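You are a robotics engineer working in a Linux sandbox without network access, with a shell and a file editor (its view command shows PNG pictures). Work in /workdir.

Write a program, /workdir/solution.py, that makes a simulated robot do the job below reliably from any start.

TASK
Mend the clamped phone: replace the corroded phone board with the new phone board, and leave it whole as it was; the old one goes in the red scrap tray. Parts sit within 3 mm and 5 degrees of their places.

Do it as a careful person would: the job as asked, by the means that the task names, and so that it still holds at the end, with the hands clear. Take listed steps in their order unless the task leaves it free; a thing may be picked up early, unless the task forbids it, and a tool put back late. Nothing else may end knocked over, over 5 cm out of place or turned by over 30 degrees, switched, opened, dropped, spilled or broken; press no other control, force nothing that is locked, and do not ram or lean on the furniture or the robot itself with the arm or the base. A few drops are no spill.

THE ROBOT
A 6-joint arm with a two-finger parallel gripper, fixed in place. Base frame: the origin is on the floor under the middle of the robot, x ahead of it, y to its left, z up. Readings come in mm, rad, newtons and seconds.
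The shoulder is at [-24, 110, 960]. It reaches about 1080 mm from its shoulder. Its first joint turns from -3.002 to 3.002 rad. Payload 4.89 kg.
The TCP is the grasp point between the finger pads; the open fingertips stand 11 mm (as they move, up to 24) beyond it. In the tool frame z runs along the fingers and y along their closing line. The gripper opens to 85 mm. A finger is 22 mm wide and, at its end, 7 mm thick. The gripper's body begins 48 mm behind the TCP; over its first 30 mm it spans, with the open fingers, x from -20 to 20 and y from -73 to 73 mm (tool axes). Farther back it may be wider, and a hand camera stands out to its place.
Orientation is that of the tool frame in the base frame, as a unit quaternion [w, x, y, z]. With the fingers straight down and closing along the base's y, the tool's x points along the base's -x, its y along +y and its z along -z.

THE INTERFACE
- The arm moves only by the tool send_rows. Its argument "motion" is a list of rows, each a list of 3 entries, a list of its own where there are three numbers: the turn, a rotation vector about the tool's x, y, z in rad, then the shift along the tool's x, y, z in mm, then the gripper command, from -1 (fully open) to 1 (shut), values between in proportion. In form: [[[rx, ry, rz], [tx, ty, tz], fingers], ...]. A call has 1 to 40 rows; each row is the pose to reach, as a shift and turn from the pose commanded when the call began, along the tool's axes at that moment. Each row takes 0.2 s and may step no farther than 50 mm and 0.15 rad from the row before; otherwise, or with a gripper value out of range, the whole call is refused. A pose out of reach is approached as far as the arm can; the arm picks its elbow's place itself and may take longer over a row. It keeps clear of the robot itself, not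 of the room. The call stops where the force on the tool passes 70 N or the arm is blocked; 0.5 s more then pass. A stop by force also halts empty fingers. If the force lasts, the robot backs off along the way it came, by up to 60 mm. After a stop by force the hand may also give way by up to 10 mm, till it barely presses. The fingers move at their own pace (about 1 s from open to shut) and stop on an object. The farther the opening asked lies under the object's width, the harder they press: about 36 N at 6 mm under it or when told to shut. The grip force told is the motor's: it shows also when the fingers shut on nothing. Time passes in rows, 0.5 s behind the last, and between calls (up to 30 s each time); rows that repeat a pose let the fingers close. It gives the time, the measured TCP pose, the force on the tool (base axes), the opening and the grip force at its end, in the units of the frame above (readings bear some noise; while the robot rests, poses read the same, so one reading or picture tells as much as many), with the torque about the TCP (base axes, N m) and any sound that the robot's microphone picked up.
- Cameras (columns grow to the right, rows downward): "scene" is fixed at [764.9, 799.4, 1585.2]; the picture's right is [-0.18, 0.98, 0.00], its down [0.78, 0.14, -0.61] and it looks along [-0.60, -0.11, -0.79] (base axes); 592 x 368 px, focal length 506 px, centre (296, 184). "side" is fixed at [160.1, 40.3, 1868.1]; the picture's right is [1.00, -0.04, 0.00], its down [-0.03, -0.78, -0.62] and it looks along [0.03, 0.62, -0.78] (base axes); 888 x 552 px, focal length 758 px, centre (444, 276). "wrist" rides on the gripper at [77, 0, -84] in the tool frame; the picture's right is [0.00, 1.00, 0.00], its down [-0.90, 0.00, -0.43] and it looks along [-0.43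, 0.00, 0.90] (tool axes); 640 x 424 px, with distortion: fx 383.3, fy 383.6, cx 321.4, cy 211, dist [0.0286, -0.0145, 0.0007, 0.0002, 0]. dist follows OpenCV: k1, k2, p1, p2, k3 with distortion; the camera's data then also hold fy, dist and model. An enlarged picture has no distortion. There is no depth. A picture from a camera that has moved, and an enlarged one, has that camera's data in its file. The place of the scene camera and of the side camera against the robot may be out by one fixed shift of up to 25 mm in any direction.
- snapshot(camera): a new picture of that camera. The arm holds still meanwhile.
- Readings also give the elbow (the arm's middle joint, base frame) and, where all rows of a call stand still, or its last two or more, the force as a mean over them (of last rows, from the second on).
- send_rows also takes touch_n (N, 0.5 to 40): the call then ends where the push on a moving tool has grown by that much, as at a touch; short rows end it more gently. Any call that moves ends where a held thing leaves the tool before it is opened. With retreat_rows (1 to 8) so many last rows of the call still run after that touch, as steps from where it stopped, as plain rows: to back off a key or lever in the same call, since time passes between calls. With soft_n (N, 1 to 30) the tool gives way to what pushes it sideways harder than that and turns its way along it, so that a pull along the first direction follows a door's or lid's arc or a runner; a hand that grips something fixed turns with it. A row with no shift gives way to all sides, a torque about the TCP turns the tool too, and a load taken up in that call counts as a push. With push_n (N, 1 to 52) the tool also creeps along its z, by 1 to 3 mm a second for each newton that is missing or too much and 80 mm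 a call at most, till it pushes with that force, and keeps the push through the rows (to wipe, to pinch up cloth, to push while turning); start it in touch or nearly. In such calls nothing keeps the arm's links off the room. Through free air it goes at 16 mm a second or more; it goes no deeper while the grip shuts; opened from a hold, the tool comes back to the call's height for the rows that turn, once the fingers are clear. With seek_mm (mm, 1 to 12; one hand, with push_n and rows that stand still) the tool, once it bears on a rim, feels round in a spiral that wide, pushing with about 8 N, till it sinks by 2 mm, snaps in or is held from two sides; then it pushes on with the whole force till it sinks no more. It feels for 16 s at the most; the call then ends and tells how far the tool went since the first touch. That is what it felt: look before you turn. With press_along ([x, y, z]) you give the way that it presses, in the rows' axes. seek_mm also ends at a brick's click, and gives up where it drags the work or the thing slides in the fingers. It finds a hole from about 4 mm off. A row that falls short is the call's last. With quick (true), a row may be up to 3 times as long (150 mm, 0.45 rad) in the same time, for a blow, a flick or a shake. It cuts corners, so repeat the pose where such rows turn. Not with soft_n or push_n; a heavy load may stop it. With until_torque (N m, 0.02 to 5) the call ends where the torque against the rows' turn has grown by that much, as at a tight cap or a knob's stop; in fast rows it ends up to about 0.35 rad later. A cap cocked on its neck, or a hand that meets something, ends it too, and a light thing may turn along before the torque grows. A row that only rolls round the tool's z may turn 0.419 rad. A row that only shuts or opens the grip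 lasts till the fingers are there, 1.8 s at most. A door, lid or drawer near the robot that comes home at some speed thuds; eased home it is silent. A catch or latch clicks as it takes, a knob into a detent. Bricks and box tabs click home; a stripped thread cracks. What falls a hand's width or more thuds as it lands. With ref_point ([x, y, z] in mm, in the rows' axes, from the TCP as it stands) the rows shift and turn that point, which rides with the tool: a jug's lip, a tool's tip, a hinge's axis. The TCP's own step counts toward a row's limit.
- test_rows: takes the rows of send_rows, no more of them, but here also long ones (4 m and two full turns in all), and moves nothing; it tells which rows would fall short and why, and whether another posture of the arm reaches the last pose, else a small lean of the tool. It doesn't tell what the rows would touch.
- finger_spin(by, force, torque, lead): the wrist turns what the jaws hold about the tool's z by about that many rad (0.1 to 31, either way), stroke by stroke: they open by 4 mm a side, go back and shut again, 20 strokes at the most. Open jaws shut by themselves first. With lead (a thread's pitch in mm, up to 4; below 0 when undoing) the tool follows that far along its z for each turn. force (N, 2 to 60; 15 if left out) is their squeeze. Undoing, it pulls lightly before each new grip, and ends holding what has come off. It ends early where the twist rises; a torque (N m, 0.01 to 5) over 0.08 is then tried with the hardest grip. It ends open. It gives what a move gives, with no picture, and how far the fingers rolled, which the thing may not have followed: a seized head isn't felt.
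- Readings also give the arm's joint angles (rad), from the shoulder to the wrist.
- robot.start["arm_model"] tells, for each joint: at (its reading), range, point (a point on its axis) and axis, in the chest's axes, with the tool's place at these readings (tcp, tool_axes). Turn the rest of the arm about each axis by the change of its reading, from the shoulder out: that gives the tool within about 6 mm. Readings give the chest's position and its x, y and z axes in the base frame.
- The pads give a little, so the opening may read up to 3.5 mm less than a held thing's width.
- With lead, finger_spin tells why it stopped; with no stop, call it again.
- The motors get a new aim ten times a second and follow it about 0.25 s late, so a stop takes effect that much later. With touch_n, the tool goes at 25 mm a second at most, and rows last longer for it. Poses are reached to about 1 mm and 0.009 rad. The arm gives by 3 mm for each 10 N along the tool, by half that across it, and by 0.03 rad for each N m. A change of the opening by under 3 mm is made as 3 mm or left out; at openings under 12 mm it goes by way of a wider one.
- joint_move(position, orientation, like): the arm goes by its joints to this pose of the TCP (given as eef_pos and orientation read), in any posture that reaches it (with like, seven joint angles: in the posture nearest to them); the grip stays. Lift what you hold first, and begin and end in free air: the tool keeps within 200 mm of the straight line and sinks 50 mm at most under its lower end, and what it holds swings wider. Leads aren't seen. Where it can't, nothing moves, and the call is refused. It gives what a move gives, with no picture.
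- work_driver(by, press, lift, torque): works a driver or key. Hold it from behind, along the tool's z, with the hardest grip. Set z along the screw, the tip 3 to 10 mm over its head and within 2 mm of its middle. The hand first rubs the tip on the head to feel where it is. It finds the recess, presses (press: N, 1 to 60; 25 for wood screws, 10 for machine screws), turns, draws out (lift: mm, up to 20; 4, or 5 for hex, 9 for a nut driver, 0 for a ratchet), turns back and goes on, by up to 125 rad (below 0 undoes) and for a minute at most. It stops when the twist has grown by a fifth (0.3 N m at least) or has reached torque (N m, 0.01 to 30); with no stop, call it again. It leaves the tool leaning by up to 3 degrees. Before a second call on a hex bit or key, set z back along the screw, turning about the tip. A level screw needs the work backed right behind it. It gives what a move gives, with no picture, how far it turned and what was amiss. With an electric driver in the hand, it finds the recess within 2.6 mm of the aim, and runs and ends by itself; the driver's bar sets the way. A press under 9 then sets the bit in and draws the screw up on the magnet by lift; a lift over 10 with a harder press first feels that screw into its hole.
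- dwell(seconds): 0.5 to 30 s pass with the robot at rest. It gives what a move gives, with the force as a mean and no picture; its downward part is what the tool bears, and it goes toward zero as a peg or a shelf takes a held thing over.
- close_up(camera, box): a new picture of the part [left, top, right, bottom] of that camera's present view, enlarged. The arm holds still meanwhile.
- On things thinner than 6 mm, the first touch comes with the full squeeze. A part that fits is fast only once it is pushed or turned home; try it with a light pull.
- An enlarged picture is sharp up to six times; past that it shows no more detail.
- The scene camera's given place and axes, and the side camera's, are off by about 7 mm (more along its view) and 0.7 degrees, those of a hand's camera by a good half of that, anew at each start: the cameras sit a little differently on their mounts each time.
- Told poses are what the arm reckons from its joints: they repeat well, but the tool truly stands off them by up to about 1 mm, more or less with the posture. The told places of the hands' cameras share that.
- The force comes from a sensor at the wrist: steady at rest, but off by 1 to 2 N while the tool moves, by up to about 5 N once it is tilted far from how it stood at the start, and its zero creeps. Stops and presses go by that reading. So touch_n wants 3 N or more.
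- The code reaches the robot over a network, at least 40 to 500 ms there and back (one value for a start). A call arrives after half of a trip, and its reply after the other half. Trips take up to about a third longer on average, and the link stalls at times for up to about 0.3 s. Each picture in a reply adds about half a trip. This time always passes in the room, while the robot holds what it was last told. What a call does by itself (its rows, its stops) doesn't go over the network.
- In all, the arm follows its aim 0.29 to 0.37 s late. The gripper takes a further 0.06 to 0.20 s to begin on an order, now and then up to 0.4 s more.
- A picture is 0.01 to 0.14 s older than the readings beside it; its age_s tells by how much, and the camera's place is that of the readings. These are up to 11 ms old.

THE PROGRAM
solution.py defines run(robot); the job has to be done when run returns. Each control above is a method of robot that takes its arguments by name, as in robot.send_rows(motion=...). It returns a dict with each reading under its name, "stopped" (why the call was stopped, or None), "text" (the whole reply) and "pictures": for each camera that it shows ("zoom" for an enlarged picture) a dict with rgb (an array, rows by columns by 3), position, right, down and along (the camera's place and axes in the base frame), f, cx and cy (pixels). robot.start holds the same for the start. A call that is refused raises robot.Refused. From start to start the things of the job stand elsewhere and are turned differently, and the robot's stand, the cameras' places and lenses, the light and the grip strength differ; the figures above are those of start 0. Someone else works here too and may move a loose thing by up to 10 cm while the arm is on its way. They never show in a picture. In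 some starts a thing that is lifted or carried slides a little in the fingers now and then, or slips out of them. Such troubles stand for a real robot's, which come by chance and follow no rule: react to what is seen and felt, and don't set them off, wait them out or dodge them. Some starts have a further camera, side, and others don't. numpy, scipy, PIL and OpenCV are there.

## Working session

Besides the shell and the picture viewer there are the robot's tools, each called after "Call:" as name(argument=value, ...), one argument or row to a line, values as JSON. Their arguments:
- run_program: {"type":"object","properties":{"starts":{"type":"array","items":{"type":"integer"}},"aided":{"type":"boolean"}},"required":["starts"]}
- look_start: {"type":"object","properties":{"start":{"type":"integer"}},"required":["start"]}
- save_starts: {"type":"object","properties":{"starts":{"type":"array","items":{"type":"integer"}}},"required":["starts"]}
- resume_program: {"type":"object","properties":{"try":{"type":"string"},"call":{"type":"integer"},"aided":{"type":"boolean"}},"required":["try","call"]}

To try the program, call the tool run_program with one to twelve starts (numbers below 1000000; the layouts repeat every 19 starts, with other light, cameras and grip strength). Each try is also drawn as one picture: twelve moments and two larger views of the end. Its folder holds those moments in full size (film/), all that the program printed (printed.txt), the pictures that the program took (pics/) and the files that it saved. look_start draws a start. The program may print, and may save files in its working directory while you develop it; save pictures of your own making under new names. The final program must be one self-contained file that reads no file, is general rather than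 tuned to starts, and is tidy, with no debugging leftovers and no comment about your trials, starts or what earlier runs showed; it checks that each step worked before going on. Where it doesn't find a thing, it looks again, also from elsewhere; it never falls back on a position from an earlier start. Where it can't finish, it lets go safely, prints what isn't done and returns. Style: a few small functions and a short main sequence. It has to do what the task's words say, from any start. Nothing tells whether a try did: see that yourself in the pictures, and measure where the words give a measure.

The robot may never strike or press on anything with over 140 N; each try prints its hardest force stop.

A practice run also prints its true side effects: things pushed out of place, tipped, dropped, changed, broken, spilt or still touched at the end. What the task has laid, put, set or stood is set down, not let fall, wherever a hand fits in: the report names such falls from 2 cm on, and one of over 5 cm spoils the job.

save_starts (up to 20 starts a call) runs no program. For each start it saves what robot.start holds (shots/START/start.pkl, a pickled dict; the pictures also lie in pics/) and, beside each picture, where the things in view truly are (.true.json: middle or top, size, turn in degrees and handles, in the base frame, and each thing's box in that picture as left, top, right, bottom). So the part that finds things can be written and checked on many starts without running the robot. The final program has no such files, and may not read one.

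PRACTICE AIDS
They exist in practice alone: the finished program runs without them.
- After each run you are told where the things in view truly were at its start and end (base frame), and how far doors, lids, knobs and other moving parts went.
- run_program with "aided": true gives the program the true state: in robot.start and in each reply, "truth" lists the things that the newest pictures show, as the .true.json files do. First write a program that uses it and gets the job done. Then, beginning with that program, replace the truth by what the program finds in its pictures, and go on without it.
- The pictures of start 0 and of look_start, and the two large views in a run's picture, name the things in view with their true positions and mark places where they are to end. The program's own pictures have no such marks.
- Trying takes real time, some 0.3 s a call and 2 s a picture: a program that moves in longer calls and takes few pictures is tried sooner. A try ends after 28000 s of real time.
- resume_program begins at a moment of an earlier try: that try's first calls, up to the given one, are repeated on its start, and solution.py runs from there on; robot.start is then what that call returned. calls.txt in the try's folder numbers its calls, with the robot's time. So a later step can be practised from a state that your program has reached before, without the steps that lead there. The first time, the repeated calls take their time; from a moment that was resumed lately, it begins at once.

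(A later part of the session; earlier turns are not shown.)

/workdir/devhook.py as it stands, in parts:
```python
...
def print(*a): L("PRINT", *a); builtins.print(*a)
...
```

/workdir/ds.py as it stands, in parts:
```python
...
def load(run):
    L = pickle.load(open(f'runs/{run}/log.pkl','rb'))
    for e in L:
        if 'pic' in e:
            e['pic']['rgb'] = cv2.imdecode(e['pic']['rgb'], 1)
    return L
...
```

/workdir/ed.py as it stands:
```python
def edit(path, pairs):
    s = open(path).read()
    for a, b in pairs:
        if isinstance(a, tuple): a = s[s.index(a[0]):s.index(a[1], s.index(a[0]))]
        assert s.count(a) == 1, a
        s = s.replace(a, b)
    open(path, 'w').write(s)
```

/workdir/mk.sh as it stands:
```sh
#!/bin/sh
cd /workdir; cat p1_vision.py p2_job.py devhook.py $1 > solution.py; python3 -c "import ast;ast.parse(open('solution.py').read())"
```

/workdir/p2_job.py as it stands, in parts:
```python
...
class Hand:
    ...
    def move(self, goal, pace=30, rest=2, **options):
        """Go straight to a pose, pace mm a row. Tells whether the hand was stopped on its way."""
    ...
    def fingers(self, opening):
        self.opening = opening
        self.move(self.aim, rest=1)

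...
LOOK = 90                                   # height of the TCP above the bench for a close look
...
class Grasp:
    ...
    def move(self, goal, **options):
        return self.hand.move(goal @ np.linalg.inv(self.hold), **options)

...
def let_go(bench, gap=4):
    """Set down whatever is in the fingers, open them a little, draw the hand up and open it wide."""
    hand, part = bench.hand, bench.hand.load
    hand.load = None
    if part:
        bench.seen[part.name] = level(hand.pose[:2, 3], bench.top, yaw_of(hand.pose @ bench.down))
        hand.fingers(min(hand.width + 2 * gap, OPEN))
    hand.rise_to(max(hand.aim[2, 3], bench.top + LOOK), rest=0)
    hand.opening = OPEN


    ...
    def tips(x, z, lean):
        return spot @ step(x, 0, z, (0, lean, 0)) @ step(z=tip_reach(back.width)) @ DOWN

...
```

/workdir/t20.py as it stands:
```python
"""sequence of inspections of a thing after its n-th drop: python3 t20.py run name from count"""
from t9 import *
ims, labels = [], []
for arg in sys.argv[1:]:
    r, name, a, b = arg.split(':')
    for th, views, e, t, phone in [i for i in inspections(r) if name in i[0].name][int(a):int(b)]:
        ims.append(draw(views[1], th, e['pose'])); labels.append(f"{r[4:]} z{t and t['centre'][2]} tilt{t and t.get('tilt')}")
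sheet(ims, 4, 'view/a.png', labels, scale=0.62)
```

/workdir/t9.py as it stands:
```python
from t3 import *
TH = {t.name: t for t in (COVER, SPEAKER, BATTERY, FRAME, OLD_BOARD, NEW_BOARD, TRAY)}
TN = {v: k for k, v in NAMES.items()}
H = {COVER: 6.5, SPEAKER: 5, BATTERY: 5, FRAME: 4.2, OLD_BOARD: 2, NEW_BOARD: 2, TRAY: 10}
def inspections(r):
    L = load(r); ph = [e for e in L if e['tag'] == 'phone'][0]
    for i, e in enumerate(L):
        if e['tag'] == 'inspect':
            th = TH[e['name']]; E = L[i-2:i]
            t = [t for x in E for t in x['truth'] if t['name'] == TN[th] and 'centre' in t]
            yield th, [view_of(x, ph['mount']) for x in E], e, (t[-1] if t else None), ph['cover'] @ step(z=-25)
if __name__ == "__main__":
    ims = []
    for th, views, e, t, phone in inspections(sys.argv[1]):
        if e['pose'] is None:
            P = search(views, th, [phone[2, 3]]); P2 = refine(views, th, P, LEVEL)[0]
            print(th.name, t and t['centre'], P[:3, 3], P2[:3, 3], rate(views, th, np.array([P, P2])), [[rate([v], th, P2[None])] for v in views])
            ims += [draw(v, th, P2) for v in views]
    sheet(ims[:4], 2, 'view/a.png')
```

```bash
cd /workdir && f() { sed 's/T=\[[^]]*\]//; s/  */ /g' | cut -c1-220; }; echo == 63; grep -B36 "met something" runs/032_start63/log.txt | head -24 | f; echo == 66; grep -n "INSPECT new board\|slipped\|FLIPP\|SPOT" runs/032_start66/log.txt | head -14| f; grep -B6 -A6 "slipped" runs/032_start66/log.txt | f; grep -l "t=429.4 take_off/turn_over" runs/032*/log.txt;  grep -h -B4 -A5 "t=429.4 take_off/turn_over" runs/032*/log.txt | f; python3 - <<'EOF'
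import pickle
L = pickle.load(open('/workdir/runs/032_start66/log.pkl', 'rb')); last = None
for e in L:
    for t in e.get('truth', []):
        if t['name'] == 'new phone board' and 'centre' in t and t['centre'] != last: last = t['centre']; print(e['n'], e['t'], last, t.get('tilt'))
EOF
```

```text
== 63
 378 t=792.5 face_up/turn_over/pinch/fingers p=[607.6 561.4 778.5] F=[0.3, 0.1, -0.4] w=42.0 
 379 t=795.1 put_in/face_up/turn_over p=[608.2 561.1 817. ] F=[0.7, 0.3, -3.1] w=42.0 
 380 t=799.0 put_in/face_up/turn_over p=[629.4 539. 808.9] F=[2.0, 3.2, -0.5] w=42.0 {'touch_n': 6} 
 381 t=802.4 put_in/face_up/turn_over p=[629.5 539. 795.1] F=[2.7, 3.3, 0.9] w=42.0 {'touch_n': 3} stopped in row 14: the force on the tool changed by as much 
 382 t=803.6 face_up/turn_over/fingers p=[629.5 539. 795.1] F=[2.7, 2.9, 0.3] w=52.1 
 383 t=807.5 put_in/face_up/turn_over p=[600.9 567.6 803.8] F=[0.1, 0.3, -2.3] w=52.1 {'touch_n': 6} 
 384 t=809.6 face_up/turn_over/pinch/fingers p=[600.8 567.6 803.8] F=[0.2, -0.1, -2.2] w=42.0 
 385 t=811.3 put_in/face_up/turn_over p=[600.9 567.5 817.6] F=[0.6, 0.4, -3.1] w=42.0 
 386 t=815.2 put_in/face_up/turn_over p=[623.1 545.6 809.2] F=[2.0, 3.5, -0.1] w=42.0 {'touch_n': 6} 
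 387 t=822.6 put_in/face_up/turn_over p=[622.8 546. 772.3] F=[2.7, 3.1, 0.4] w=42.0 {'touch_n': 3} stopped in row 34: the force on the tool changed by as much 
 388 t=824.0 face_up/turn_over/fingers p=[622.7 546. 772.4] F=[2.7, 3.3, 0.3] w=52.1 
PRINT Trying again: the battery had fallen on its face.
 389 t=825.3 recover/let_go/rise_to p=[622.8 545.9 840.1] F=[2.5, 3.3, 0.2] w=52.1 
 390 t=827.6 inspect/look_from/travel p=[628.1 537.5 839.5] F=[1.6, 2.8, -1.6] w=84.7 
 392 t=828.7 inspect/look_from/travel p=[626.3 536.9 839.4] F=[1.7, 3.1, -1.2] w=84.7 
 rate battery 2 [0.07 0.39]
INSPECT battery [608.1 559.09 748.93] ypr[135.18 0. 0. ] | true [615. 553. 797.] y-45.0 tilt180
 394 t=833.4 straddle/travel p=[624.2 536.5 838.3] F=[1.9, 3.4, -1.2] w=54.0 
 395 t=834.5 attempt/straddle p=[621.7 536.1 834.8] F=[1.6, 3.2, -1.5] w=54.0 {'touch_n': 4} 
 396 t=835.6 straddle/travel p=[619. 536.6 832.8] F=[1.5, 2.8, -1.2] w=46.1 
 397 t=840.1 attempt/straddle p=[611.3 553.9 787.1] F=[-0.6, 2.1, 1.1] w=46.1 {'touch_n': 4} stopped in row 20: the force on the tool changed by as much 
 398 t=841.4 attempt/straddle p=[611.4 553.8 787.4] F=[0.3, 0.7, -0.5] w=46.1 
 399 t=842.5 make_room/let_go/rise_to p=[610.6 552.9 839.9] F=[0.6, 1.6, -1.9] w=46.1 
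 400 t=848.1 inspect/look_from/travel p=[570.7 593.1 839.9] F=[0.5, 0.8, -1.2] w=84.7 
== 66
23:INSPECT new board [437.23 537.87 760.47] ypr[51.84 0. 0. ] | true [437. 537. 761.] y52.0 tilt0
31:SPOT cover [ 16. -216. 0.]
62:SPOT loudspeaker [-232. -52. 0.]
86:FLIPPING loudspeaker
90:SPOT cover [ 24. -108. 0.]
131:SPOT battery [-120. -232. 0.]
145:PRINT Trying again: the battery slipped from the fingers.
153:FLIPPING battery
157:SPOT cover [-152. -240. 0.]
199:SPOT inner frame [-232. -48. 0.]
258:INSPECT new board [418.93 539.82 757.19] ypr[ 42.2 -0.28 -18.66] | true [419. 540. 757.] y42.0 tilt18
271:INSPECT new board [428.24 527.88 756.47] ypr[ 37.57 -0.03 -18.49] | true [428. 528. 757.] y38.0 tilt19
277:INSPECT new board [428.26 527.78 756.9 ] ypr[ 37.58 0.11 -18.72] | true [428. 528. 757.] y38.0 tilt19
302:INSPECT new board [434.43 736.29 768.09] ypr[45.01 0. 0. ] | true [434. 736. 768.] y45.0 tilt0
 146 t=356.5 attempt/pinch/fingers p=[422.1 724. 797.3] F=[-0.2, -0.2, 0.7] w=42.0 ['heard: pop']
 147 t=358.8 take_off/attempt p=[422.1 724. 812.1] F=[-0.3, 0.2, 0.0] w=42.0 
 148 t=360.6 attempt/rise_to p=[422.2 724. 817.9] F=[-0.1, -0.6, -0.2] w=42.0 
FOLLOW battery [-0.29 -0.2 -5.52] [ 0.05 0.57 -0.04] [422.39 723.84 788.95] ypr[44.74 0.61 -0.06] | true [422. 723. 790.] y45.0 tilt0
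 150 t=363.0 attempt/set_down/carry p=[422. 723.9 823.6] F=[0.5, -0.2, -0.5] w=42.0 
 151 t=368.5 attempt/set_down/carry p=[465.3 613.5 823.5] F=[-0.3, -0.5, 0.3] w=24.5 {'touch_n': 6} stopped in row 5: the held thing left the tool; the commande 
PRINT Trying again: the battery slipped from the fingers.
 152 t=370.0 take_off/recover/fingers p=[465.2 613.4 823.4] F=[-0.2, -0.3, 0.5] w=0.0 
 153 t=371.8 recover/let_go/fingers p=[465.2 613.4 823.4] F=[-0.5, -0.1, 0.6] w=8.0 
 154 t=373.0 recover/let_go/rise_to p=[464.9 613.1 839.5] F=[0.0, -0.5, 0.5] w=8.0 
 155 t=374.8 inspect/look_from/travel p=[429.5 577.8 839.7] F=[0.0, -0.2, 0.9] w=85.2 
 157 t=377.3 inspect/look_from/travel p=[468.8 616.6 839.4] F=[-0.8, -0.5, 0.7] w=85.2 
 rate battery 2 [0.35 0.07]
runs/032_start65/log.txt
 191 t=416.6 take_off/turn_over/fingers p=[552.8 679.6 794.3] F=[-2.2, 1.6, 0.0] w=52.0 
 192 t=420.7 take_off/turn_over p=[524.9 708. 804.5] F=[2.4, -0.6, 0.1] w=52.0 {'touch_n': 6} 
 193 t=423.0 take_off/turn_over/pinch/fingers p=[524.9 708. 804.4] F=[2.6, -0.6, -0.1] w=42.0 
 194 t=424.9 take_off/turn_over p=[525.1 707.8 817.4] F=[3.1, -0.1, -1.7] w=42.0 
 195 t=429.4 take_off/turn_over p=[546.6 685.5 809.6] F=[-2.4, 1.9, -0.7] w=42.0 {'touch_n': 6} stopped in row 16: the force on the tool changed by as much 
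 196 t=437.2 take_off/turn_over p=[546.7 686. 772. ] F=[-1.7, 1.8, 0.5] w=42.0 {'touch_n': 3} stopped in row 35: the force on the tool changed by as much 
 197 t=438.9 take_off/turn_over/fingers p=[546.6 685.9 771.9] F=[-1.9, 1.5, 0.0] w=52.0 
 198 t=440.3 take_off/recover/let_go/rise_to p=[546.5 685.8 840.2] F=[-1.9, 1.4, -0.4] w=52.0 
 199 t=444.8 inspect/look_from/travel p=[329. 629. 841.3] F=[0.7, 0.7, 0.0] w=84.8 
 201 t=446.9 inspect/look_from/travel p=[367.7 669.1 840.9] F=[0.7, 0.5, -0.8] w=84.8 
3 6.5 [437.0, 537.0, 763.0] 0
156 374.8 [419.0, 539.0, 759.0] 18
175 416.5 [419.0, 540.0, 759.0] 18
276 666.7 [428.0, 528.0, 759.0] 19
293 701.3 [425.0, 531.0, 803.0] 19
296 713.5 [434.0, 735.0, 798.0] 0
300 722.6 [434.0, 736.0, 770.0] 0
```

```bash
cd /workdir && python3 - <<'EOF'
from ed import edit
edit('p2_job.py', [
('''        hand.load = None
        hand.fingers(back.width + 10)

''', '''        hand.load = None
        hand.fingers(back.width + 10)
    let_go(bench)
    hand.move(tips(0, LOOK, 0))

'''),
])
import pickle
s = pickle.load(open('shots/0/start.pkl', 'rb'))
print([j['range'] for j in (s['arm_model']['joints'] if isinstance(s['arm_model'], dict) and 'joints' in s['arm_model'] else s['arm_model'])] if s.get('arm_model') else s.keys())
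EOF
./mk.sh drops.py; sed -n '/^def turn_over/,/^def persist/p' p2_job.py
```

```text
def turn_over(bench, back):
    """Turn a part over at a free spot: the leaning hand stands it on end, takes it anew and lays it down."""
    hand, before, after = bench.hand, -np.pi / 6, np.pi / 3     # leans that keep the camera off the bench
    spot = bench.free_spot(COVER) @ step(turn=(0, 0, bench.side * np.pi / 2))
    Grasp(bench, back, bench.locate(back)).set_down(spot @ DOWN @ np.linalg.inv(bench.down))

    def tips(x, z, lean):
        return spot @ step(x, 0, z, (0, lean, 0)) @ step(z=tip_reach(back.width)) @ DOWN

    hand.opening = back.width + 10
    hand.move(tips(0, 30, before))
    for x, start, end in ((0, 8.5, back.length / 2), (-9, back.length / 2, 10.5)):
        hand.move(tips(x, start, before), pace=3, touch_n=6)
        if not hand.pinch(back.width):
            raise Setback(f"the fingers missed the {back.name}")
        hand.load = back
        hand.move(tips(x, back.length / 2 + 14, before), pace=5)
        hand.move(tips(x, back.length / 2 + 14, after), touch_n=6)
        hand.move(tips(x, end - 4, after), pace=1.2, touch_n=3)
        hand.load = None
        hand.fingers(back.width + 10)
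    let_go(bench)
    hand.move(tips(0, LOOK, 0))


def face_up(bench, part):
    """The pose of a part. One that has fallen on its face is turned over first."""
    try:
        return bench.locate(part)
    except Stuck:
        if part not in BACKS:
            raise
    bench.locate(BACKS[part])
    turn_over(bench, BACKS[part])
    raise Setback(f"the {part.name} had fallen on its face")


# ---------------------------------------------------------------- the steps of the repair

def persist(bench, part, done, attempt):Traceback (most recent call last):
  File "<stdin>", line 15, in <module>
TypeError: string indices must be integers, not 'str'
```

Call:
run_program(
  starts=[27,57,59,61,26,29,31,68,69,70,71,72],
  aided=true,
)

```text
start 27: the program ran to its end; ended at 1431 s after 737 calls; force stops 0; side effects: none; picture: runs/033_start27/film.png
truly, at the start (base frame, mm): new phone board middle [379.0, 473.0, 763.0], turned 8.0 degrees; inner frame middle [364.0, 666.0, 774.0], turned 45.0 degrees; ribbed phone cover middle [364.0, 666.0, 781.0], turned 45.0 degrees; red scrap tray top [126.0, 517.0, 754.0], turned 43.0 degrees; red scrap tray middle [126.0, 517.0, 760.0], turned 43.0 degrees; tall cell comb middle [590.0, 828.0, 762.0], turned 135.0 degrees
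truly, at the end (base frame, mm): new phone board middle [364.0, 666.0, 770.0], turned 45.0 degrees; inner frame middle [364.0, 666.0, 774.0], turned 45.0 degrees; ribbed phone cover middle [364.0, 666.0, 781.0], turned 45.0 degrees; corroded phone board middle [161.0, 551.0, 756.0], turned 42.0 degrees; red scrap tray top [160.0, 551.0, 754.0], turned 43.0 degrees; phone leaflet middle [132.0, 839.0, 883.0], turned 39.0 degrees; board rest middle [380.0, 473.0, 755.0], turned 8.0 degrees; red scrap tray middle [160.0, 551.0, 760.0], turned 43.0 degrees; tall cell comb middle [590.0, 828.0, 762.0], turned 135.0 degrees; flat cell comb middle [498.0, 920.0, 754.0], turned 135.0 degrees
Trying again: the battery was dropped on purpose.
Trying again: the corroded board was dropped on purpose.
Trying again: the fingers missed the corroded board.
Trying again: the fingers missed the corroded board.
Trying again: the new board was dropped on purpose.
Trying again: the fingers met something beside the new board.
Trying again: the fingers met something beside the new board.
Trying again: the fingers met something beside the new board.
Trying again: the fingers missed the battery.
Trying again: the loudspeaker was dropped on purpose.
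Trying again: the fingers missed the loudspeaker.
Trying again: the loudspeaker had fallen on its face.
The phone is mended, and the corroded board is in the scrap tray.

start 57: the program ran to its end; ended at 1177 s after 674 calls; force stops 0; side effects: none; picture: runs/033_start57/film.png
truly, at the start (base frame, mm): new phone board middle [248.0, 646.0, 763.0], turned 33.0 degrees; inner frame middle [329.0, 842.0, 774.0], turned 45.0 degrees; ribbed phone cover middle [329.0, 842.0, 781.0], turned 45.0 degrees; red scrap tray top [78.0, 699.0, 754.0], turned 62.0 degrees; red scrap tray middle [78.0, 699.0, 760.0], turned 62.0 degrees
truly, at the end (base frame, mm): new phone board middle [328.0, 843.0, 770.0], turned 45.0 degrees; inner frame middle [488.0, 903.0, 754.0], turned 45.0 degrees; thick battery middle [359.0, 619.0, 755.0], turned 45.0 degrees; loudspeaker module middle [316.0, 710.0, 755.0], turned 43.0 degrees; ribbed phone cover middle [418.0, 755.0, 756.0], turned 45.0 degrees; corroded phone board middle [78.0, 699.0, 756.0], turned 62.0 degrees; red scrap tray top [78.0, 699.0, 754.0], turned 62.0 degrees; board rest middle [248.0, 646.0, 755.0], turned 33.0 degrees; red scrap tray middle [78.0, 699.0, 760.0], turned 62.0 degrees
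Trying again: the cover was dropped on purpose.
Trying again: the loudspeaker was dropped on purpose.
Trying again: the fingers met something beside the loudspeaker.
Trying again: the fingers met something beside the loudspeaker.
Trying again: the battery was dropped on purpose.
Trying again: the new board was dropped on purpose.
Trying again: the inner frame was dropped on purpose.
Trying again: the fingers met something beside the inner frame.
Trying again: the fingers met something beside the inner frame.
Trying again: the fingers met something beside the inner frame.
Trying again: the fingers met something beside the inner frame.
Trying again: the fingers met something beside the inner frame.
Trying again: the fingers met something beside the inner frame.
Trying again: the fingers met something beside the inner frame.
Trying again: the fingers met something beside the inner frame.
Trying again: the fingers met something beside the inner frame.
Trying again: the fingers met something beside the inner frame.
Trying again: the fingers met something beside the inner frame.
Stopped: the inner frame would not go to its place. Not done: put in the inner frame, put in the battery, put in the loudspeaker, put in the cover.

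start 59: the program ran to its end; ended at 933 s after 484 calls; force stops 0; side effects: none; picture: runs/033_start59/film.png
truly, at the start (base frame, mm): new phone board middle [411.0, 479.0, 763.0], turned 42.0 degrees; inner frame middle [435.0, 736.0, 774.0], turned 45.0 degrees; ribbed phone cover middle [435.0, 736.0, 781.0], turned 45.0 degrees; red scrap tray top [223.0, 679.0, 754.0], turned 28.0 degrees
truly, at the end (base frame, mm): new phone board middle [434.0, 736.0, 770.0], turned 45.0 degrees; inner frame middle [435.0, 736.0, 774.0], turned 45.0 degrees; ribbed phone cover middle [435.0, 736.0, 781.0], turned 45.0 degrees; corroded phone board middle [224.0, 678.0, 756.0], turned 27.0 degrees; red scrap tray top [223.0, 679.0, 754.0], turned 28.0 degrees; red scrap tray middle [223.0, 679.0, 760.0], turned 28.0 degrees; board rest middle [411.0, 479.0, 755.0], turned 43.0 degrees; phone leaflet middle [149.0, 874.0, 883.0], turned 44.0 degrees; tall cell comb middle [661.0, 899.0, 762.0], turned 135.0 degrees
Trying again: the battery was dropped on purpose.
Trying again: the inner frame was dropped on purpose.
Trying again: the new board slipped from the fingers.
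Trying again: the new board was dropped on purpose.
Trying again: the fingers missed the inner frame.
Trying again: the fingers met something beside the battery.
Trying again: the fingers met something beside the battery.
Trying again: the fingers met something beside the battery.
Trying again: the cover was dropped on purpose.
The phone is mended, and the corroded board is in the scrap tray.

start 61: the program ran to its end; ended at 666 s after 352 calls; force stops 0; side effects: none; picture: runs/033_start61/film.png
truly, at the start (base frame, mm): new phone board middle [210.0, 625.0, 763.0], turned 17.0 degrees; inner frame middle [329.0, 842.0, 774.0], turned 45.0 degrees; ribbed phone cover middle [329.0, 842.0, 781.0], turned 45.0 degrees; red scrap tray top [113.0, 732.0, 754.0], turned 25.0 degrees
truly, at the end (base frame, mm): new phone board middle [329.0, 842.0, 770.0], turned 45.0 degrees; inner frame middle [329.0, 842.0, 774.0], turned 45.0 degrees; ribbed phone cover middle [329.0, 842.0, 781.0], turned 45.0 degrees; corroded phone board middle [113.0, 731.0, 756.0], turned 25.0 degrees; red scrap tray top [113.0, 732.0, 754.0], turned 25.0 degrees; board rest middle [210.0, 625.0, 755.0], turned 17.0 degrees; red scrap tray middle [113.0, 732.0, 760.0], turned 25.0 degrees; phone leaflet middle [69.0, 992.0, 883.0], turned 38.0 degrees
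Trying again: the inner frame was dropped on purpose.
Trying again: the corroded board was dropped on purpose.
Trying again: the inner frame was dropped on purpose.
Trying again: the cover was dropped on purpose.
The phone is mended, and the corroded board is in the scrap tray.

start 26: the program ran to its end; ended at 1234 s after 563 calls; force stops 0; side effects: none; picture: runs/033_start26/film.png
truly, at the start (base frame, mm): new phone board middle [112.0, 677.0, 763.0], turned 20.0 degrees; inner frame middle [258.0, 842.0, 774.0], turned 45.0 degrees; ribbed phone cover middle [258.0, 842.0, 781.0], turned 45.0 degrees; red scrap tray top [154.0, 887.0, 754.0], turned -131.0 degrees
truly, at the end (base frame, mm): new phone board middle [258.0, 842.0, 770.0], turned 45.0 degrees; inner frame middle [258.0, 842.0, 774.0], turned 45.0 degrees; ribbed phone cover middle [258.0, 842.0, 781.0], turned 45.0 degrees; corroded phone board middle [154.0, 887.0, 756.0], turned 48.0 degrees; red scrap tray top [154.0, 887.0, 754.0], turned -131.0 degrees; red scrap tray middle [154.0, 887.0, 760.0], turned -131.0 degrees; phone leaflet middle [-1.0, 993.0, 883.0], turned 49.0 degrees
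Trying again: the battery was dropped on purpose.
Trying again: the fingers met something beside the battery.
Trying again: the battery had fallen on its face.
Trying again: the corroded board was dropped on purpose.
Trying again: the loudspeaker was dropped on purpose.
Trying again: the cover was dropped on purpose.
Trying again: the fingers met something beside the cover.
The phone is mended, and the corroded board is in the scrap tray.

start 29: the program ran to its end; ended at 1192 s after 647 calls; force stops 0; side effects: none; picture: runs/033_start29/film.png
truly, at the start (base frame, mm): new phone board middle [248.0, 644.0, 763.0], turned 28.0 degrees; inner frame middle [293.0, 807.0, 774.0], turned 45.0 degrees; ribbed phone cover middle [293.0, 807.0, 781.0], turned 45.0 degrees; red scrap tray top [56.0, 705.0, 754.0], turned 52.0 degrees
truly, at the end (base frame, mm): new phone board middle [294.0, 807.0, 770.0], turned 45.0 degrees; inner frame middle [293.0, 807.0, 774.0], turned 45.0 degrees; ribbed phone cover middle [293.0, 807.0, 781.0], turned 45.0 degrees; corroded phone board middle [56.0, 705.0, 756.0], turned 52.0 degrees; red scrap tray top [56.0, 705.0, 754.0], turned 52.0 degrees; board rest middle [248.0, 644.0, 755.0], turned 28.0 degrees; red scrap tray middle [56.0, 705.0, 760.0], turned 52.0 degrees; phone leaflet middle [4.0, 904.0, 883.0], turned 48.0 degrees; tall cell comb middle [520.0, 969.0, 762.0], turned 135.0 degrees
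Trying again: the cover was dropped on purpose.
Trying again: the loudspeaker was dropped on purpose.
Trying again: the fingers met something beside the loudspeaker.
Trying again: the fingers met something beside the loudspeaker.
Trying again: the fingers met something beside the loudspeaker.
Trying again: the fingers missed the inner frame.
The phone is mended, and the corroded board is in the scrap tray.

start 31: the program ran to its end; ended at 855 s after 473 calls; force stops 0; side effects: none; picture: runs/033_start31/film.png
truly, at the start (base frame, mm): new phone board middle [276.0, 534.0, 763.0], turned 31.0 degrees; inner frame middle [293.0, 665.0, 774.0], turned 45.0 degrees; ribbed phone cover middle [293.0, 665.0, 781.0], turned 45.0 degrees; red scrap tray top [99.0, 555.0, 754.0], turned 51.0 degrees; phone leaflet middle [39.0, 810.0, 883.0], turned 51.0 degrees; red scrap tray middle [99.0, 555.0, 760.0], turned 51.0 degrees
truly, at the end (base frame, mm): new phone board middle [294.0, 666.0, 770.0], turned 45.0 degrees; inner frame middle [293.0, 665.0, 774.0], turned 45.0 degrees; ribbed phone cover middle [293.0, 665.0, 781.0], turned 45.0 degrees; corroded phone board middle [99.0, 554.0, 756.0], turned 51.0 degrees; red scrap tray top [99.0, 555.0, 754.0], turned 51.0 degrees; board rest middle [276.0, 534.0, 755.0], turned 31.0 degrees; phone leaflet middle [39.0, 810.0, 883.0], turned 51.0 degrees; red scrap tray middle [99.0, 555.0, 760.0], turned 51.0 degrees; tall cell comb middle [520.0, 828.0, 762.0], turned 135.0 degrees; flat cell comb middle [428.0, 920.0, 754.0], turned 135.0 degrees
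Trying again: the loudspeaker was dropped on purpose.
Trying again: the battery was dropped on purpose.
Trying again: the battery had fallen on its face.
Trying again: the inner frame was dropped on purpose.
Trying again: the battery was dropped on purpose.
Trying again: the cover was dropped on purpose.
The phone is mended, and the corroded board is in the scrap tray.

start 68: the program ran to its end; ended at 641 s after 348 calls; force stops 0; side effects: none; picture: runs/033_start68/film.png
truly, at the start (base frame, mm): new phone board middle [220.0, 505.0, 763.0], turned 23.0 degrees; inner frame middle [329.0, 701.0, 774.0], turned 45.0 degrees; ribbed phone cover middle [329.0, 701.0, 781.0], turned 45.0 degrees; red scrap tray top [131.0, 606.0, 754.0], turned 33.0 degrees; board rest middle [220.0, 505.0, 755.0], turned 23.0 degrees
truly, at the end (base frame, mm): new phone board middle [329.0, 701.0, 770.0], turned 45.0 degrees; inner frame middle [329.0, 701.0, 774.0], turned 45.0 degrees; ribbed phone cover middle [329.0, 701.0, 781.0], turned 45.0 degrees; red scrap tray top [131.0, 606.0, 754.0], turned 33.0 degrees; phone leaflet middle [122.0, 909.0, 883.0], turned 37.0 degrees; red scrap tray middle [131.0, 606.0, 760.0], turned 33.0 degrees; board rest middle [220.0, 505.0, 755.0], turned 23.0 degrees; tall cell comb middle [555.0, 864.0, 762.0], turned 135.0 degrees; flat cell comb middle [463.0, 955.0, 754.0], turned 135.0 degrees
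Trying again: the cover was dropped on purpose.
Trying again: the battery was dropped on purpose.
Trying again: the inner frame was dropped on purpose.
Trying again: the cover was dropped on purpose.
The phone is mended, and the corroded board is in the scrap tray.

start 69: the program ran to its end; ended at 708 s after 352 calls; force stops 0; side effects: none; picture: runs/033_start69/film.png
truly, at the start (base frame, mm): new phone board middle [276.0, 534.0, 763.0], turned 31.0 degrees; inner frame middle [293.0, 665.0, 774.0], turned 45.0 degrees; ribbed phone cover middle [293.0, 665.0, 781.0], turned 45.0 degrees; red scrap tray top [99.0, 555.0, 754.0], turned 51.0 degrees; board rest middle [276.0, 534.0, 755.0], turned 31.0 degrees; red scrap tray middle [99.0, 555.0, 760.0], turned 51.0 degrees; phone leaflet middle [39.0, 810.0, 883.0], turned 51.0 degrees
truly, at the end (base frame, mm): new phone board middle [294.0, 666.0, 770.0], turned 45.0 degrees; inner frame middle [293.0, 665.0, 774.0], turned 45.0 degrees; ribbed phone cover middle [293.0, 665.0, 781.0], turned 45.0 degrees; corroded phone board middle [99.0, 555.0, 756.0], turned 52.0 degrees; red scrap tray top [99.0, 555.0, 754.0], turned 51.0 degrees; board rest middle [276.0, 534.0, 755.0], turned 31.0 degrees; phone leaflet middle [39.0, 810.0, 883.0], turned 51.0 degrees; red scrap tray middle [99.0, 555.0, 760.0], turned 51.0 degrees; tall cell comb middle [520.0, 828.0, 762.0], turned 135.0 degrees; flat cell comb middle [428.0, 920.0, 754.0], turned 135.0 degrees
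Trying again: the loudspeaker was dropped on purpose.
Trying again: the fingers met something beside the battery.
Trying again: the loudspeaker was dropped on purpose.
The phone is mended, and the corroded board is in the scrap tray.

start 70: the program ran to its end; ended at 746 s after 369 calls; force stops 0; side effects: none; picture: runs/033_start70/film.png
truly, at the start (base frame, mm): new phone board middle [337.0, 609.0, 763.0], turned 39.0 degrees; inner frame middle [364.0, 807.0, 774.0], turned 45.0 degrees; ribbed phone cover middle [364.0, 807.0, 781.0], turned 45.0 degrees; red scrap tray top [185.0, 715.0, 754.0], turned 34.0 degrees; red scrap tray middle [185.0, 715.0, 760.0], turned 34.0 degrees
truly, at the end (base frame, mm): new phone board middle [364.0, 806.0, 770.0], turned 45.0 degrees; inner frame middle [364.0, 807.0, 774.0], turned 45.0 degrees; ribbed phone cover middle [364.0, 807.0, 781.0], turned 45.0 degrees; corroded phone board middle [185.0, 716.0, 756.0], turned 34.0 degrees; red scrap tray top [185.0, 715.0, 754.0], turned 34.0 degrees; board rest middle [337.0, 610.0, 755.0], turned 39.0 degrees; red scrap tray middle [185.0, 715.0, 760.0], turned 34.0 degrees; phone leaflet middle [88.0, 902.0, 883.0], turned 44.0 degrees
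Trying again: the loudspeaker was dropped on purpose.
Trying again: the battery was dropped on purpose.
Trying again: the inner frame was dropped on purpose.
The phone is mended, and the corroded board is in the scrap tray.

start 71: the program ran to its end; ended at 1236 s after 584 calls; force stops 0; side effects: none; picture: runs/033_start71/film.png
truly, at the start (base frame, mm): new phone board middle [381.0, 556.0, 763.0], turned 54.0 degrees; inner frame middle [364.0, 736.0, 774.0], turned 45.0 degrees; ribbed phone cover middle [364.0, 736.0, 781.0], turned 45.0 degrees; red scrap tray top [129.0, 599.0, 754.0], turned 48.0 degrees
truly, at the end (base frame, mm): new phone board middle [364.0, 737.0, 770.0], turned 45.0 degrees; inner frame middle [364.0, 736.0, 774.0], turned 45.0 degrees; ribbed phone cover middle [364.0, 736.0, 781.0], turned 45.0 degrees; corroded phone board middle [130.0, 599.0, 756.0], turned 48.0 degrees; red scrap tray top [129.0, 599.0, 754.0], turned 48.0 degrees; board rest middle [382.0, 556.0, 755.0], turned 54.0 degrees; phone leaflet middle [90.0, 861.0, 883.0], turned 49.0 degrees; red scrap tray middle [129.0, 599.0, 760.0], turned 48.0 degrees; tall cell comb middle [590.0, 899.0, 762.0], turned 135.0 degrees; flat cell comb middle [499.0, 991.0, 754.0], turned 135.0 degrees
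Trying again: the loudspeaker was dropped on purpose.
Trying again: the battery was dropped on purpose.
Trying again: the battery slipped from the fingers.
Trying again: the new board was dropped on purpose.
Trying again: the fingers met something beside the new board.
Trying again: the fingers met something beside the new board.
Trying again: the fingers met something beside the new board.
Trying again: the fingers met something beside the new board.
Trying again: the fingers met something beside the loudspeaker.
Trying again: the fingers met something beside the loudspeaker.
Trying again: the fingers met something beside the loudspeaker.
Trying again: the fingers met something beside the cover.
Trying again: the cover was dropped on purpose.
The phone is mended, and the corroded board is in the scrap tray.

start 72: the program ran to its end; ended at 741 s after 374 calls; force stops 0; side effects: none; picture: runs/033_start72/film.png
truly, at the start (base frame, mm): new phone board middle [218.0, 639.0, 763.0], turned 37.0 degrees; inner frame middle [364.0, 736.0, 774.0], turned 45.0 degrees; ribbed phone cover middle [364.0, 736.0, 781.0], turned 45.0 degrees; red scrap tray top [399.0, 514.0, 754.0], turned -153.0 degrees; red scrap tray middle [399.0, 514.0, 760.0], turned -153.0 degrees; phone leaflet middle [176.0, 890.0, 883.0], turned 33.0 degrees
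truly, at the end (base frame, mm): new phone board middle [365.0, 736.0, 770.0], turned 45.0 degrees; inner frame middle [364.0, 736.0, 774.0], turned 45.0 degrees; ribbed phone cover middle [364.0, 736.0, 781.0], turned 45.0 degrees; corroded phone board middle [399.0, 514.0, 756.0], turned 27.0 degrees; red scrap tray top [399.0, 514.0, 754.0], turned -153.0 degrees; phone leaflet middle [176.0, 890.0, 883.0], turned 33.0 degrees; board rest middle [218.0, 639.0, 755.0], turned 37.0 degrees; red scrap tray middle [399.0, 514.0, 760.0], turned -153.0 degrees; tall cell comb middle [590.0, 899.0, 762.0], turned 135.0 degrees; flat cell comb middle [499.0, 991.0, 754.0], turned 135.0 degrees
Trying again: the cover was dropped on purpose.
Trying again: the battery was dropped on purpose.
Trying again: the new board was dropped on purpose.
Trying again: the battery slipped from the fingers.
The phone is mended, and the corroded board is in the scrap tray.
```

```bash
cd /workdir && f() { grep -v "look_from\|rate \|let_go" | sed 's/T=\[[^]]*\]//; s/  */ /g' | cut -c1-175; }; awk '/DROP inner frame/{f=1} f' runs/033_start57/log.txt | f | head -64; OMP_NUM_THREADS=1 python3 t20.py "033_start57:inner frame:4:12" "033_start29:loudspeaker:2:10" "033_start59:battery:5:13"
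```

```text
DROP inner frame True 0.61 [396.6 775.6 815.6] ypr[-134.97 -0.08 179.59]
 360 t=670.9 insert/carry p=[395.9 775.1 815.7] F=[0.5, 0.4, 0.1] w=66.4 
PRINT Trying again: the inner frame was dropped on purpose.
 361 t=673.1 recover/fingers p=[395.9 775.1 815.7] F=[0.6, 0.8, 0.6] w=0.0 
INSPECT inner frame [392.55 785.94 758.06] ypr[ 44.23 -0. -15.34] | true [391. 786. 756.8] y44.0 tilt14
 368 t=683.4 straddle/travel p=[384.3 795. 802.4] F=[0.8, -0.2, -0.2] w=68.0 
 369 t=686.2 straddle p=[387.9 790.7 782.6] F=[0.9, -0.1, 0.0] w=68.0 {'touch_n': 4} stopped in row 10: the force on the tool changed by as much 
 370 t=687.6 straddle p=[387.2 791.3 784.8] F=[1.3, -0.2, -0.6] w=68.0 
 371 t=689.0 straddle/travel p=[383.8 794.2 802.6] F=[1.1, -0.3, -0.8] w=60.0 
 372 t=691.9 straddle p=[388.9 790.3 780.3] F=[1.6, -1.0, -0.3] w=60.0 {'touch_n': 4} stopped in row 11: the force on the tool changed by as much 
 373 t=693.3 straddle p=[388.9 790.4 780.5] F=[1.7, -0.7, -0.2] w=60.0 
INSPECT inner frame [392.77 785.87 757.65] ypr[ 44.24 -0.09 -15. ] | true [391. 786. 756.8] y44.0 tilt14
 379 t=702.7 make_room/rake/rise_to p=[395.7 789.8 829.3] F=[0.7, 0.1, 0.1] w=84.8 
 380 t=704.3 make_room/rake/travel p=[419.5 758.7 824.7] F=[1.0, 0.9, 0.4] w=0.0 
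 381 t=708.6 make_room/rake p=[419.3 758.9 787. ] F=[1.1, 0.4, 1.0] w=0.0 {'touch_n': 3} stopped in row 18: the force on the tool changed by as much 
 382 t=714.4 make_room/rake p=[387.7 791.2 779. ] F=[0.8, 0.7, 0.3] w=0.0 {'push_n': 3, 'touch_n': 12} 
INSPECT inner frame [379.98 797.89 754.99] ypr[45.02 1.39 0.33] | true [381. 798. 749.8] y45.0 tilt0
PRINT Trying again: the fingers met something beside the inner frame.
INSPECT inner frame [380.76 798.7 752.51] ypr[44.89 0. 0. ] | true [381. 798. 749.8] y45.0 tilt0
 393 t=731.4 straddle/travel p=[381. 798.9 798.8] F=[1.1, 0.8, 0.2] w=68.0 
 394 t=733.8 straddle p=[381.6 798.2 779.9] F=[2.2, -0.3, 1.5] w=68.0 {'touch_n': 4} stopped in row 9: the force on the tool changed by as much a 
 395 t=735.2 straddle p=[380.2 798.8 782. ] F=[1.3, 0.4, 0.0] w=68.0 
 396 t=736.6 straddle/travel p=[380.1 798.5 798.4] F=[0.9, 0.4, -0.4] w=60.0 
 397 t=739.0 straddle p=[380.6 798.8 782.1] F=[0.7, 0.7, 1.0] w=60.0 {'touch_n': 4} stopped in row 8: the force on the tool changed by as much a 
 398 t=740.4 straddle p=[380.7 798.8 782.2] F=[0.6, 0.5, 0.6] w=60.0 
INSPECT inner frame [381.13 798.92 752.61] ypr[44.93 0. 0. ] | true [381. 798. 749.8] y45.0 tilt0
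 404 t=749.3 make_room/rake/rise_to p=[384.6 802. 816.6] F=[0.8, 0.9, 0.3] w=84.8 
 405 t=751.1 make_room/rake/travel p=[322.8 740.8 811.6] F=[1.0, 0.6, 0.4] w=0.0 
 406 t=755.5 make_room/rake p=[322.9 740.7 774.3] F=[1.2, 0.3, 1.1] w=0.0 {'touch_n': 3} stopped in row 18: the force on the tool changed by as much 
 407 t=761.3 make_room/rake p=[354.6 771.8 774.1] F=[0.3, -0.5, 3.1] w=0.0 {'push_n': 3, 'touch_n': 12} 
INSPECT inner frame [409.01 826.79 754.27] ypr[44.82 0. 0. ] | true [410. 827. 749.8] y45.0 tilt0
INSPECT inner frame [410.07 827.89 754.25] ypr[44.77 0. 0. ] | true [410. 827. 749.8] y45.0 tilt0
PRINT Trying again: the fingers met something beside the inner frame.
INSPECT inner frame [410.8 828.15 753.46] ypr[44.51 1.72 -0.44] | true [410. 827. 749.8] y45.0 tilt0
 422 t=783.5 straddle/travel p=[411.7 829.1 799.5] F=[0.4, 0.4, 0.2] w=68.0 
 423 t=786.0 straddle p=[411.7 828.1 781.6] F=[1.3, -0.5, 1.4] w=68.0 {'touch_n': 4} stopped in row 9: the force on the tool changed by as much a 
 424 t=787.4 straddle p=[411.7 828.3 783.4] F=[1.8, -0.9, -1.1] w=67.7 
 425 t=788.8 straddle/travel p=[411.2 829.3 798.8] F=[0.7, 0.8, -0.2] w=60.8 
 426 t=791.0 straddle p=[411.5 829.3 783.4] F=[0.6, 0.3, 0.7] w=60.8 {'touch_n': 4} stopped in row 8: the force on the tool changed by as much a 
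 427 t=792.5 straddle p=[411.5 829.4 783.5] F=[0.9, 0.8, 0.6] w=60.8 
INSPECT inner frame [409.48 827.22 754.25] ypr[44.69 1.1 0.39] | true [410. 827. 749.8] y45.0 tilt0
 433 t=801.5 make_room/rake/rise_to p=[414.8 831.8 819.8] F=[0.3, 0.8, 0.5] w=85.2 
 434 t=803.3 make_room/rake/travel p=[350.5 769.3 814.2] F=[0.7, 0.8, 0.0] w=0.0 
 435 t=807.8 make_room/rake p=[350.9 769.2 774. ] F=[0.3, 0.5, 0.9] w=0.0 {'touch_n': 3} stopped in row 19: the force on the tool changed by as much 
 436 t=813.6 make_room/rake p=[383. 800.9 774.1] F=[-1.1, -1.3, 3.2] w=0.0 {'push_n': 3, 'touch_n': 12} 
INSPECT inner frame [439.8 856.3 751.67] ypr[44.39 0. 0. ] | true [439. 856. 749.8] y45.0 tilt0
INSPECT inner frame [439.76 856.53 751.61] ypr[44.33 0. 0. ] | true [439. 856. 749.8] y45.0 tilt0
PRINT Trying again: the fingers met something beside the inner frame.
INSPECT inner frame [439.89 856.49 751.52] ypr[44.42 0. 0. ] | true [439. 856. 749.8] y45.0 tilt0
 451 t=834.5 straddle/travel p=[429.6 844. 829.2] F=[0.4, 1.0, 0.2] w=68.4 
 452 t=837.3 straddle p=[432.7 847.3 802.9] F=[0.7, 0.7, 0.6] w=68.4 {'touch_n': 4} 
 453 t=839.0 straddle/travel p=[432.8 847. 801.8] F=[0.6, 0.5, 0.5] w=60.4 
 454 t=841.0 straddle p=[434.7 848.3 788.3] F=[0.4, 1.0, 0.7] w=60.4 {'touch_n': 4} 
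INSPECT inner frame [439.75 856.47 751.39] ypr[44.45 0. 0. ] | true [439. 856. 749.8] y45.0 tilt0
 460 t=849.4 make_room/rake/rise_to p=[426. 841.9 815.2] F=[0.4, 0.9, 1.1] w=85.2 
 461 t=851.2 make_room/rake/travel p=[381. 798.4 810.6] F=[0.7, 1.2, 0.8] w=0.0 
 462 t=855.5 make_room/rake p=[380.6 798.3 774.1] F=[1.0, 0.8, 1.6] w=0.0 {'touch_n': 3} stopped in row 18: the force on the tool changed by as much 
 463 t=861.3 make_room/rake p=[413. 829.4 774. ] F=[-0.7, -0.8, 3.0] w=0.0 {'push_n': 3, 'touch_n': 12} 
INSPECT inner frame [469.85 885.38 750.03] ypr[44.43 0. 0. ] | true [469. 884. 749.8] y45.0 tilt0
INSPECT inner frame [469.91 885.65 750.55] ypr[44.4 0. 0. ] | true [469. 884. 749.8] y45.0 tilt0
PRINT Trying again: the fingers met something beside the inner frame.
INSPECT inner frame [469.75 885.36 750.54] ypr[44.4 0. 0. ] | true [469. 884. 749.8] y45.0 tilt0
 478 t=881.7 straddle/travel p=[429.3 843.3 838.8] F=[0.8, 0.4, -0.1] w=68.0 
 479 t=883.3 straddle p=[432. 846. 831.] F=[0.8, 0.5, 0.9] w=68.0 {'touch_n': 4} 
```

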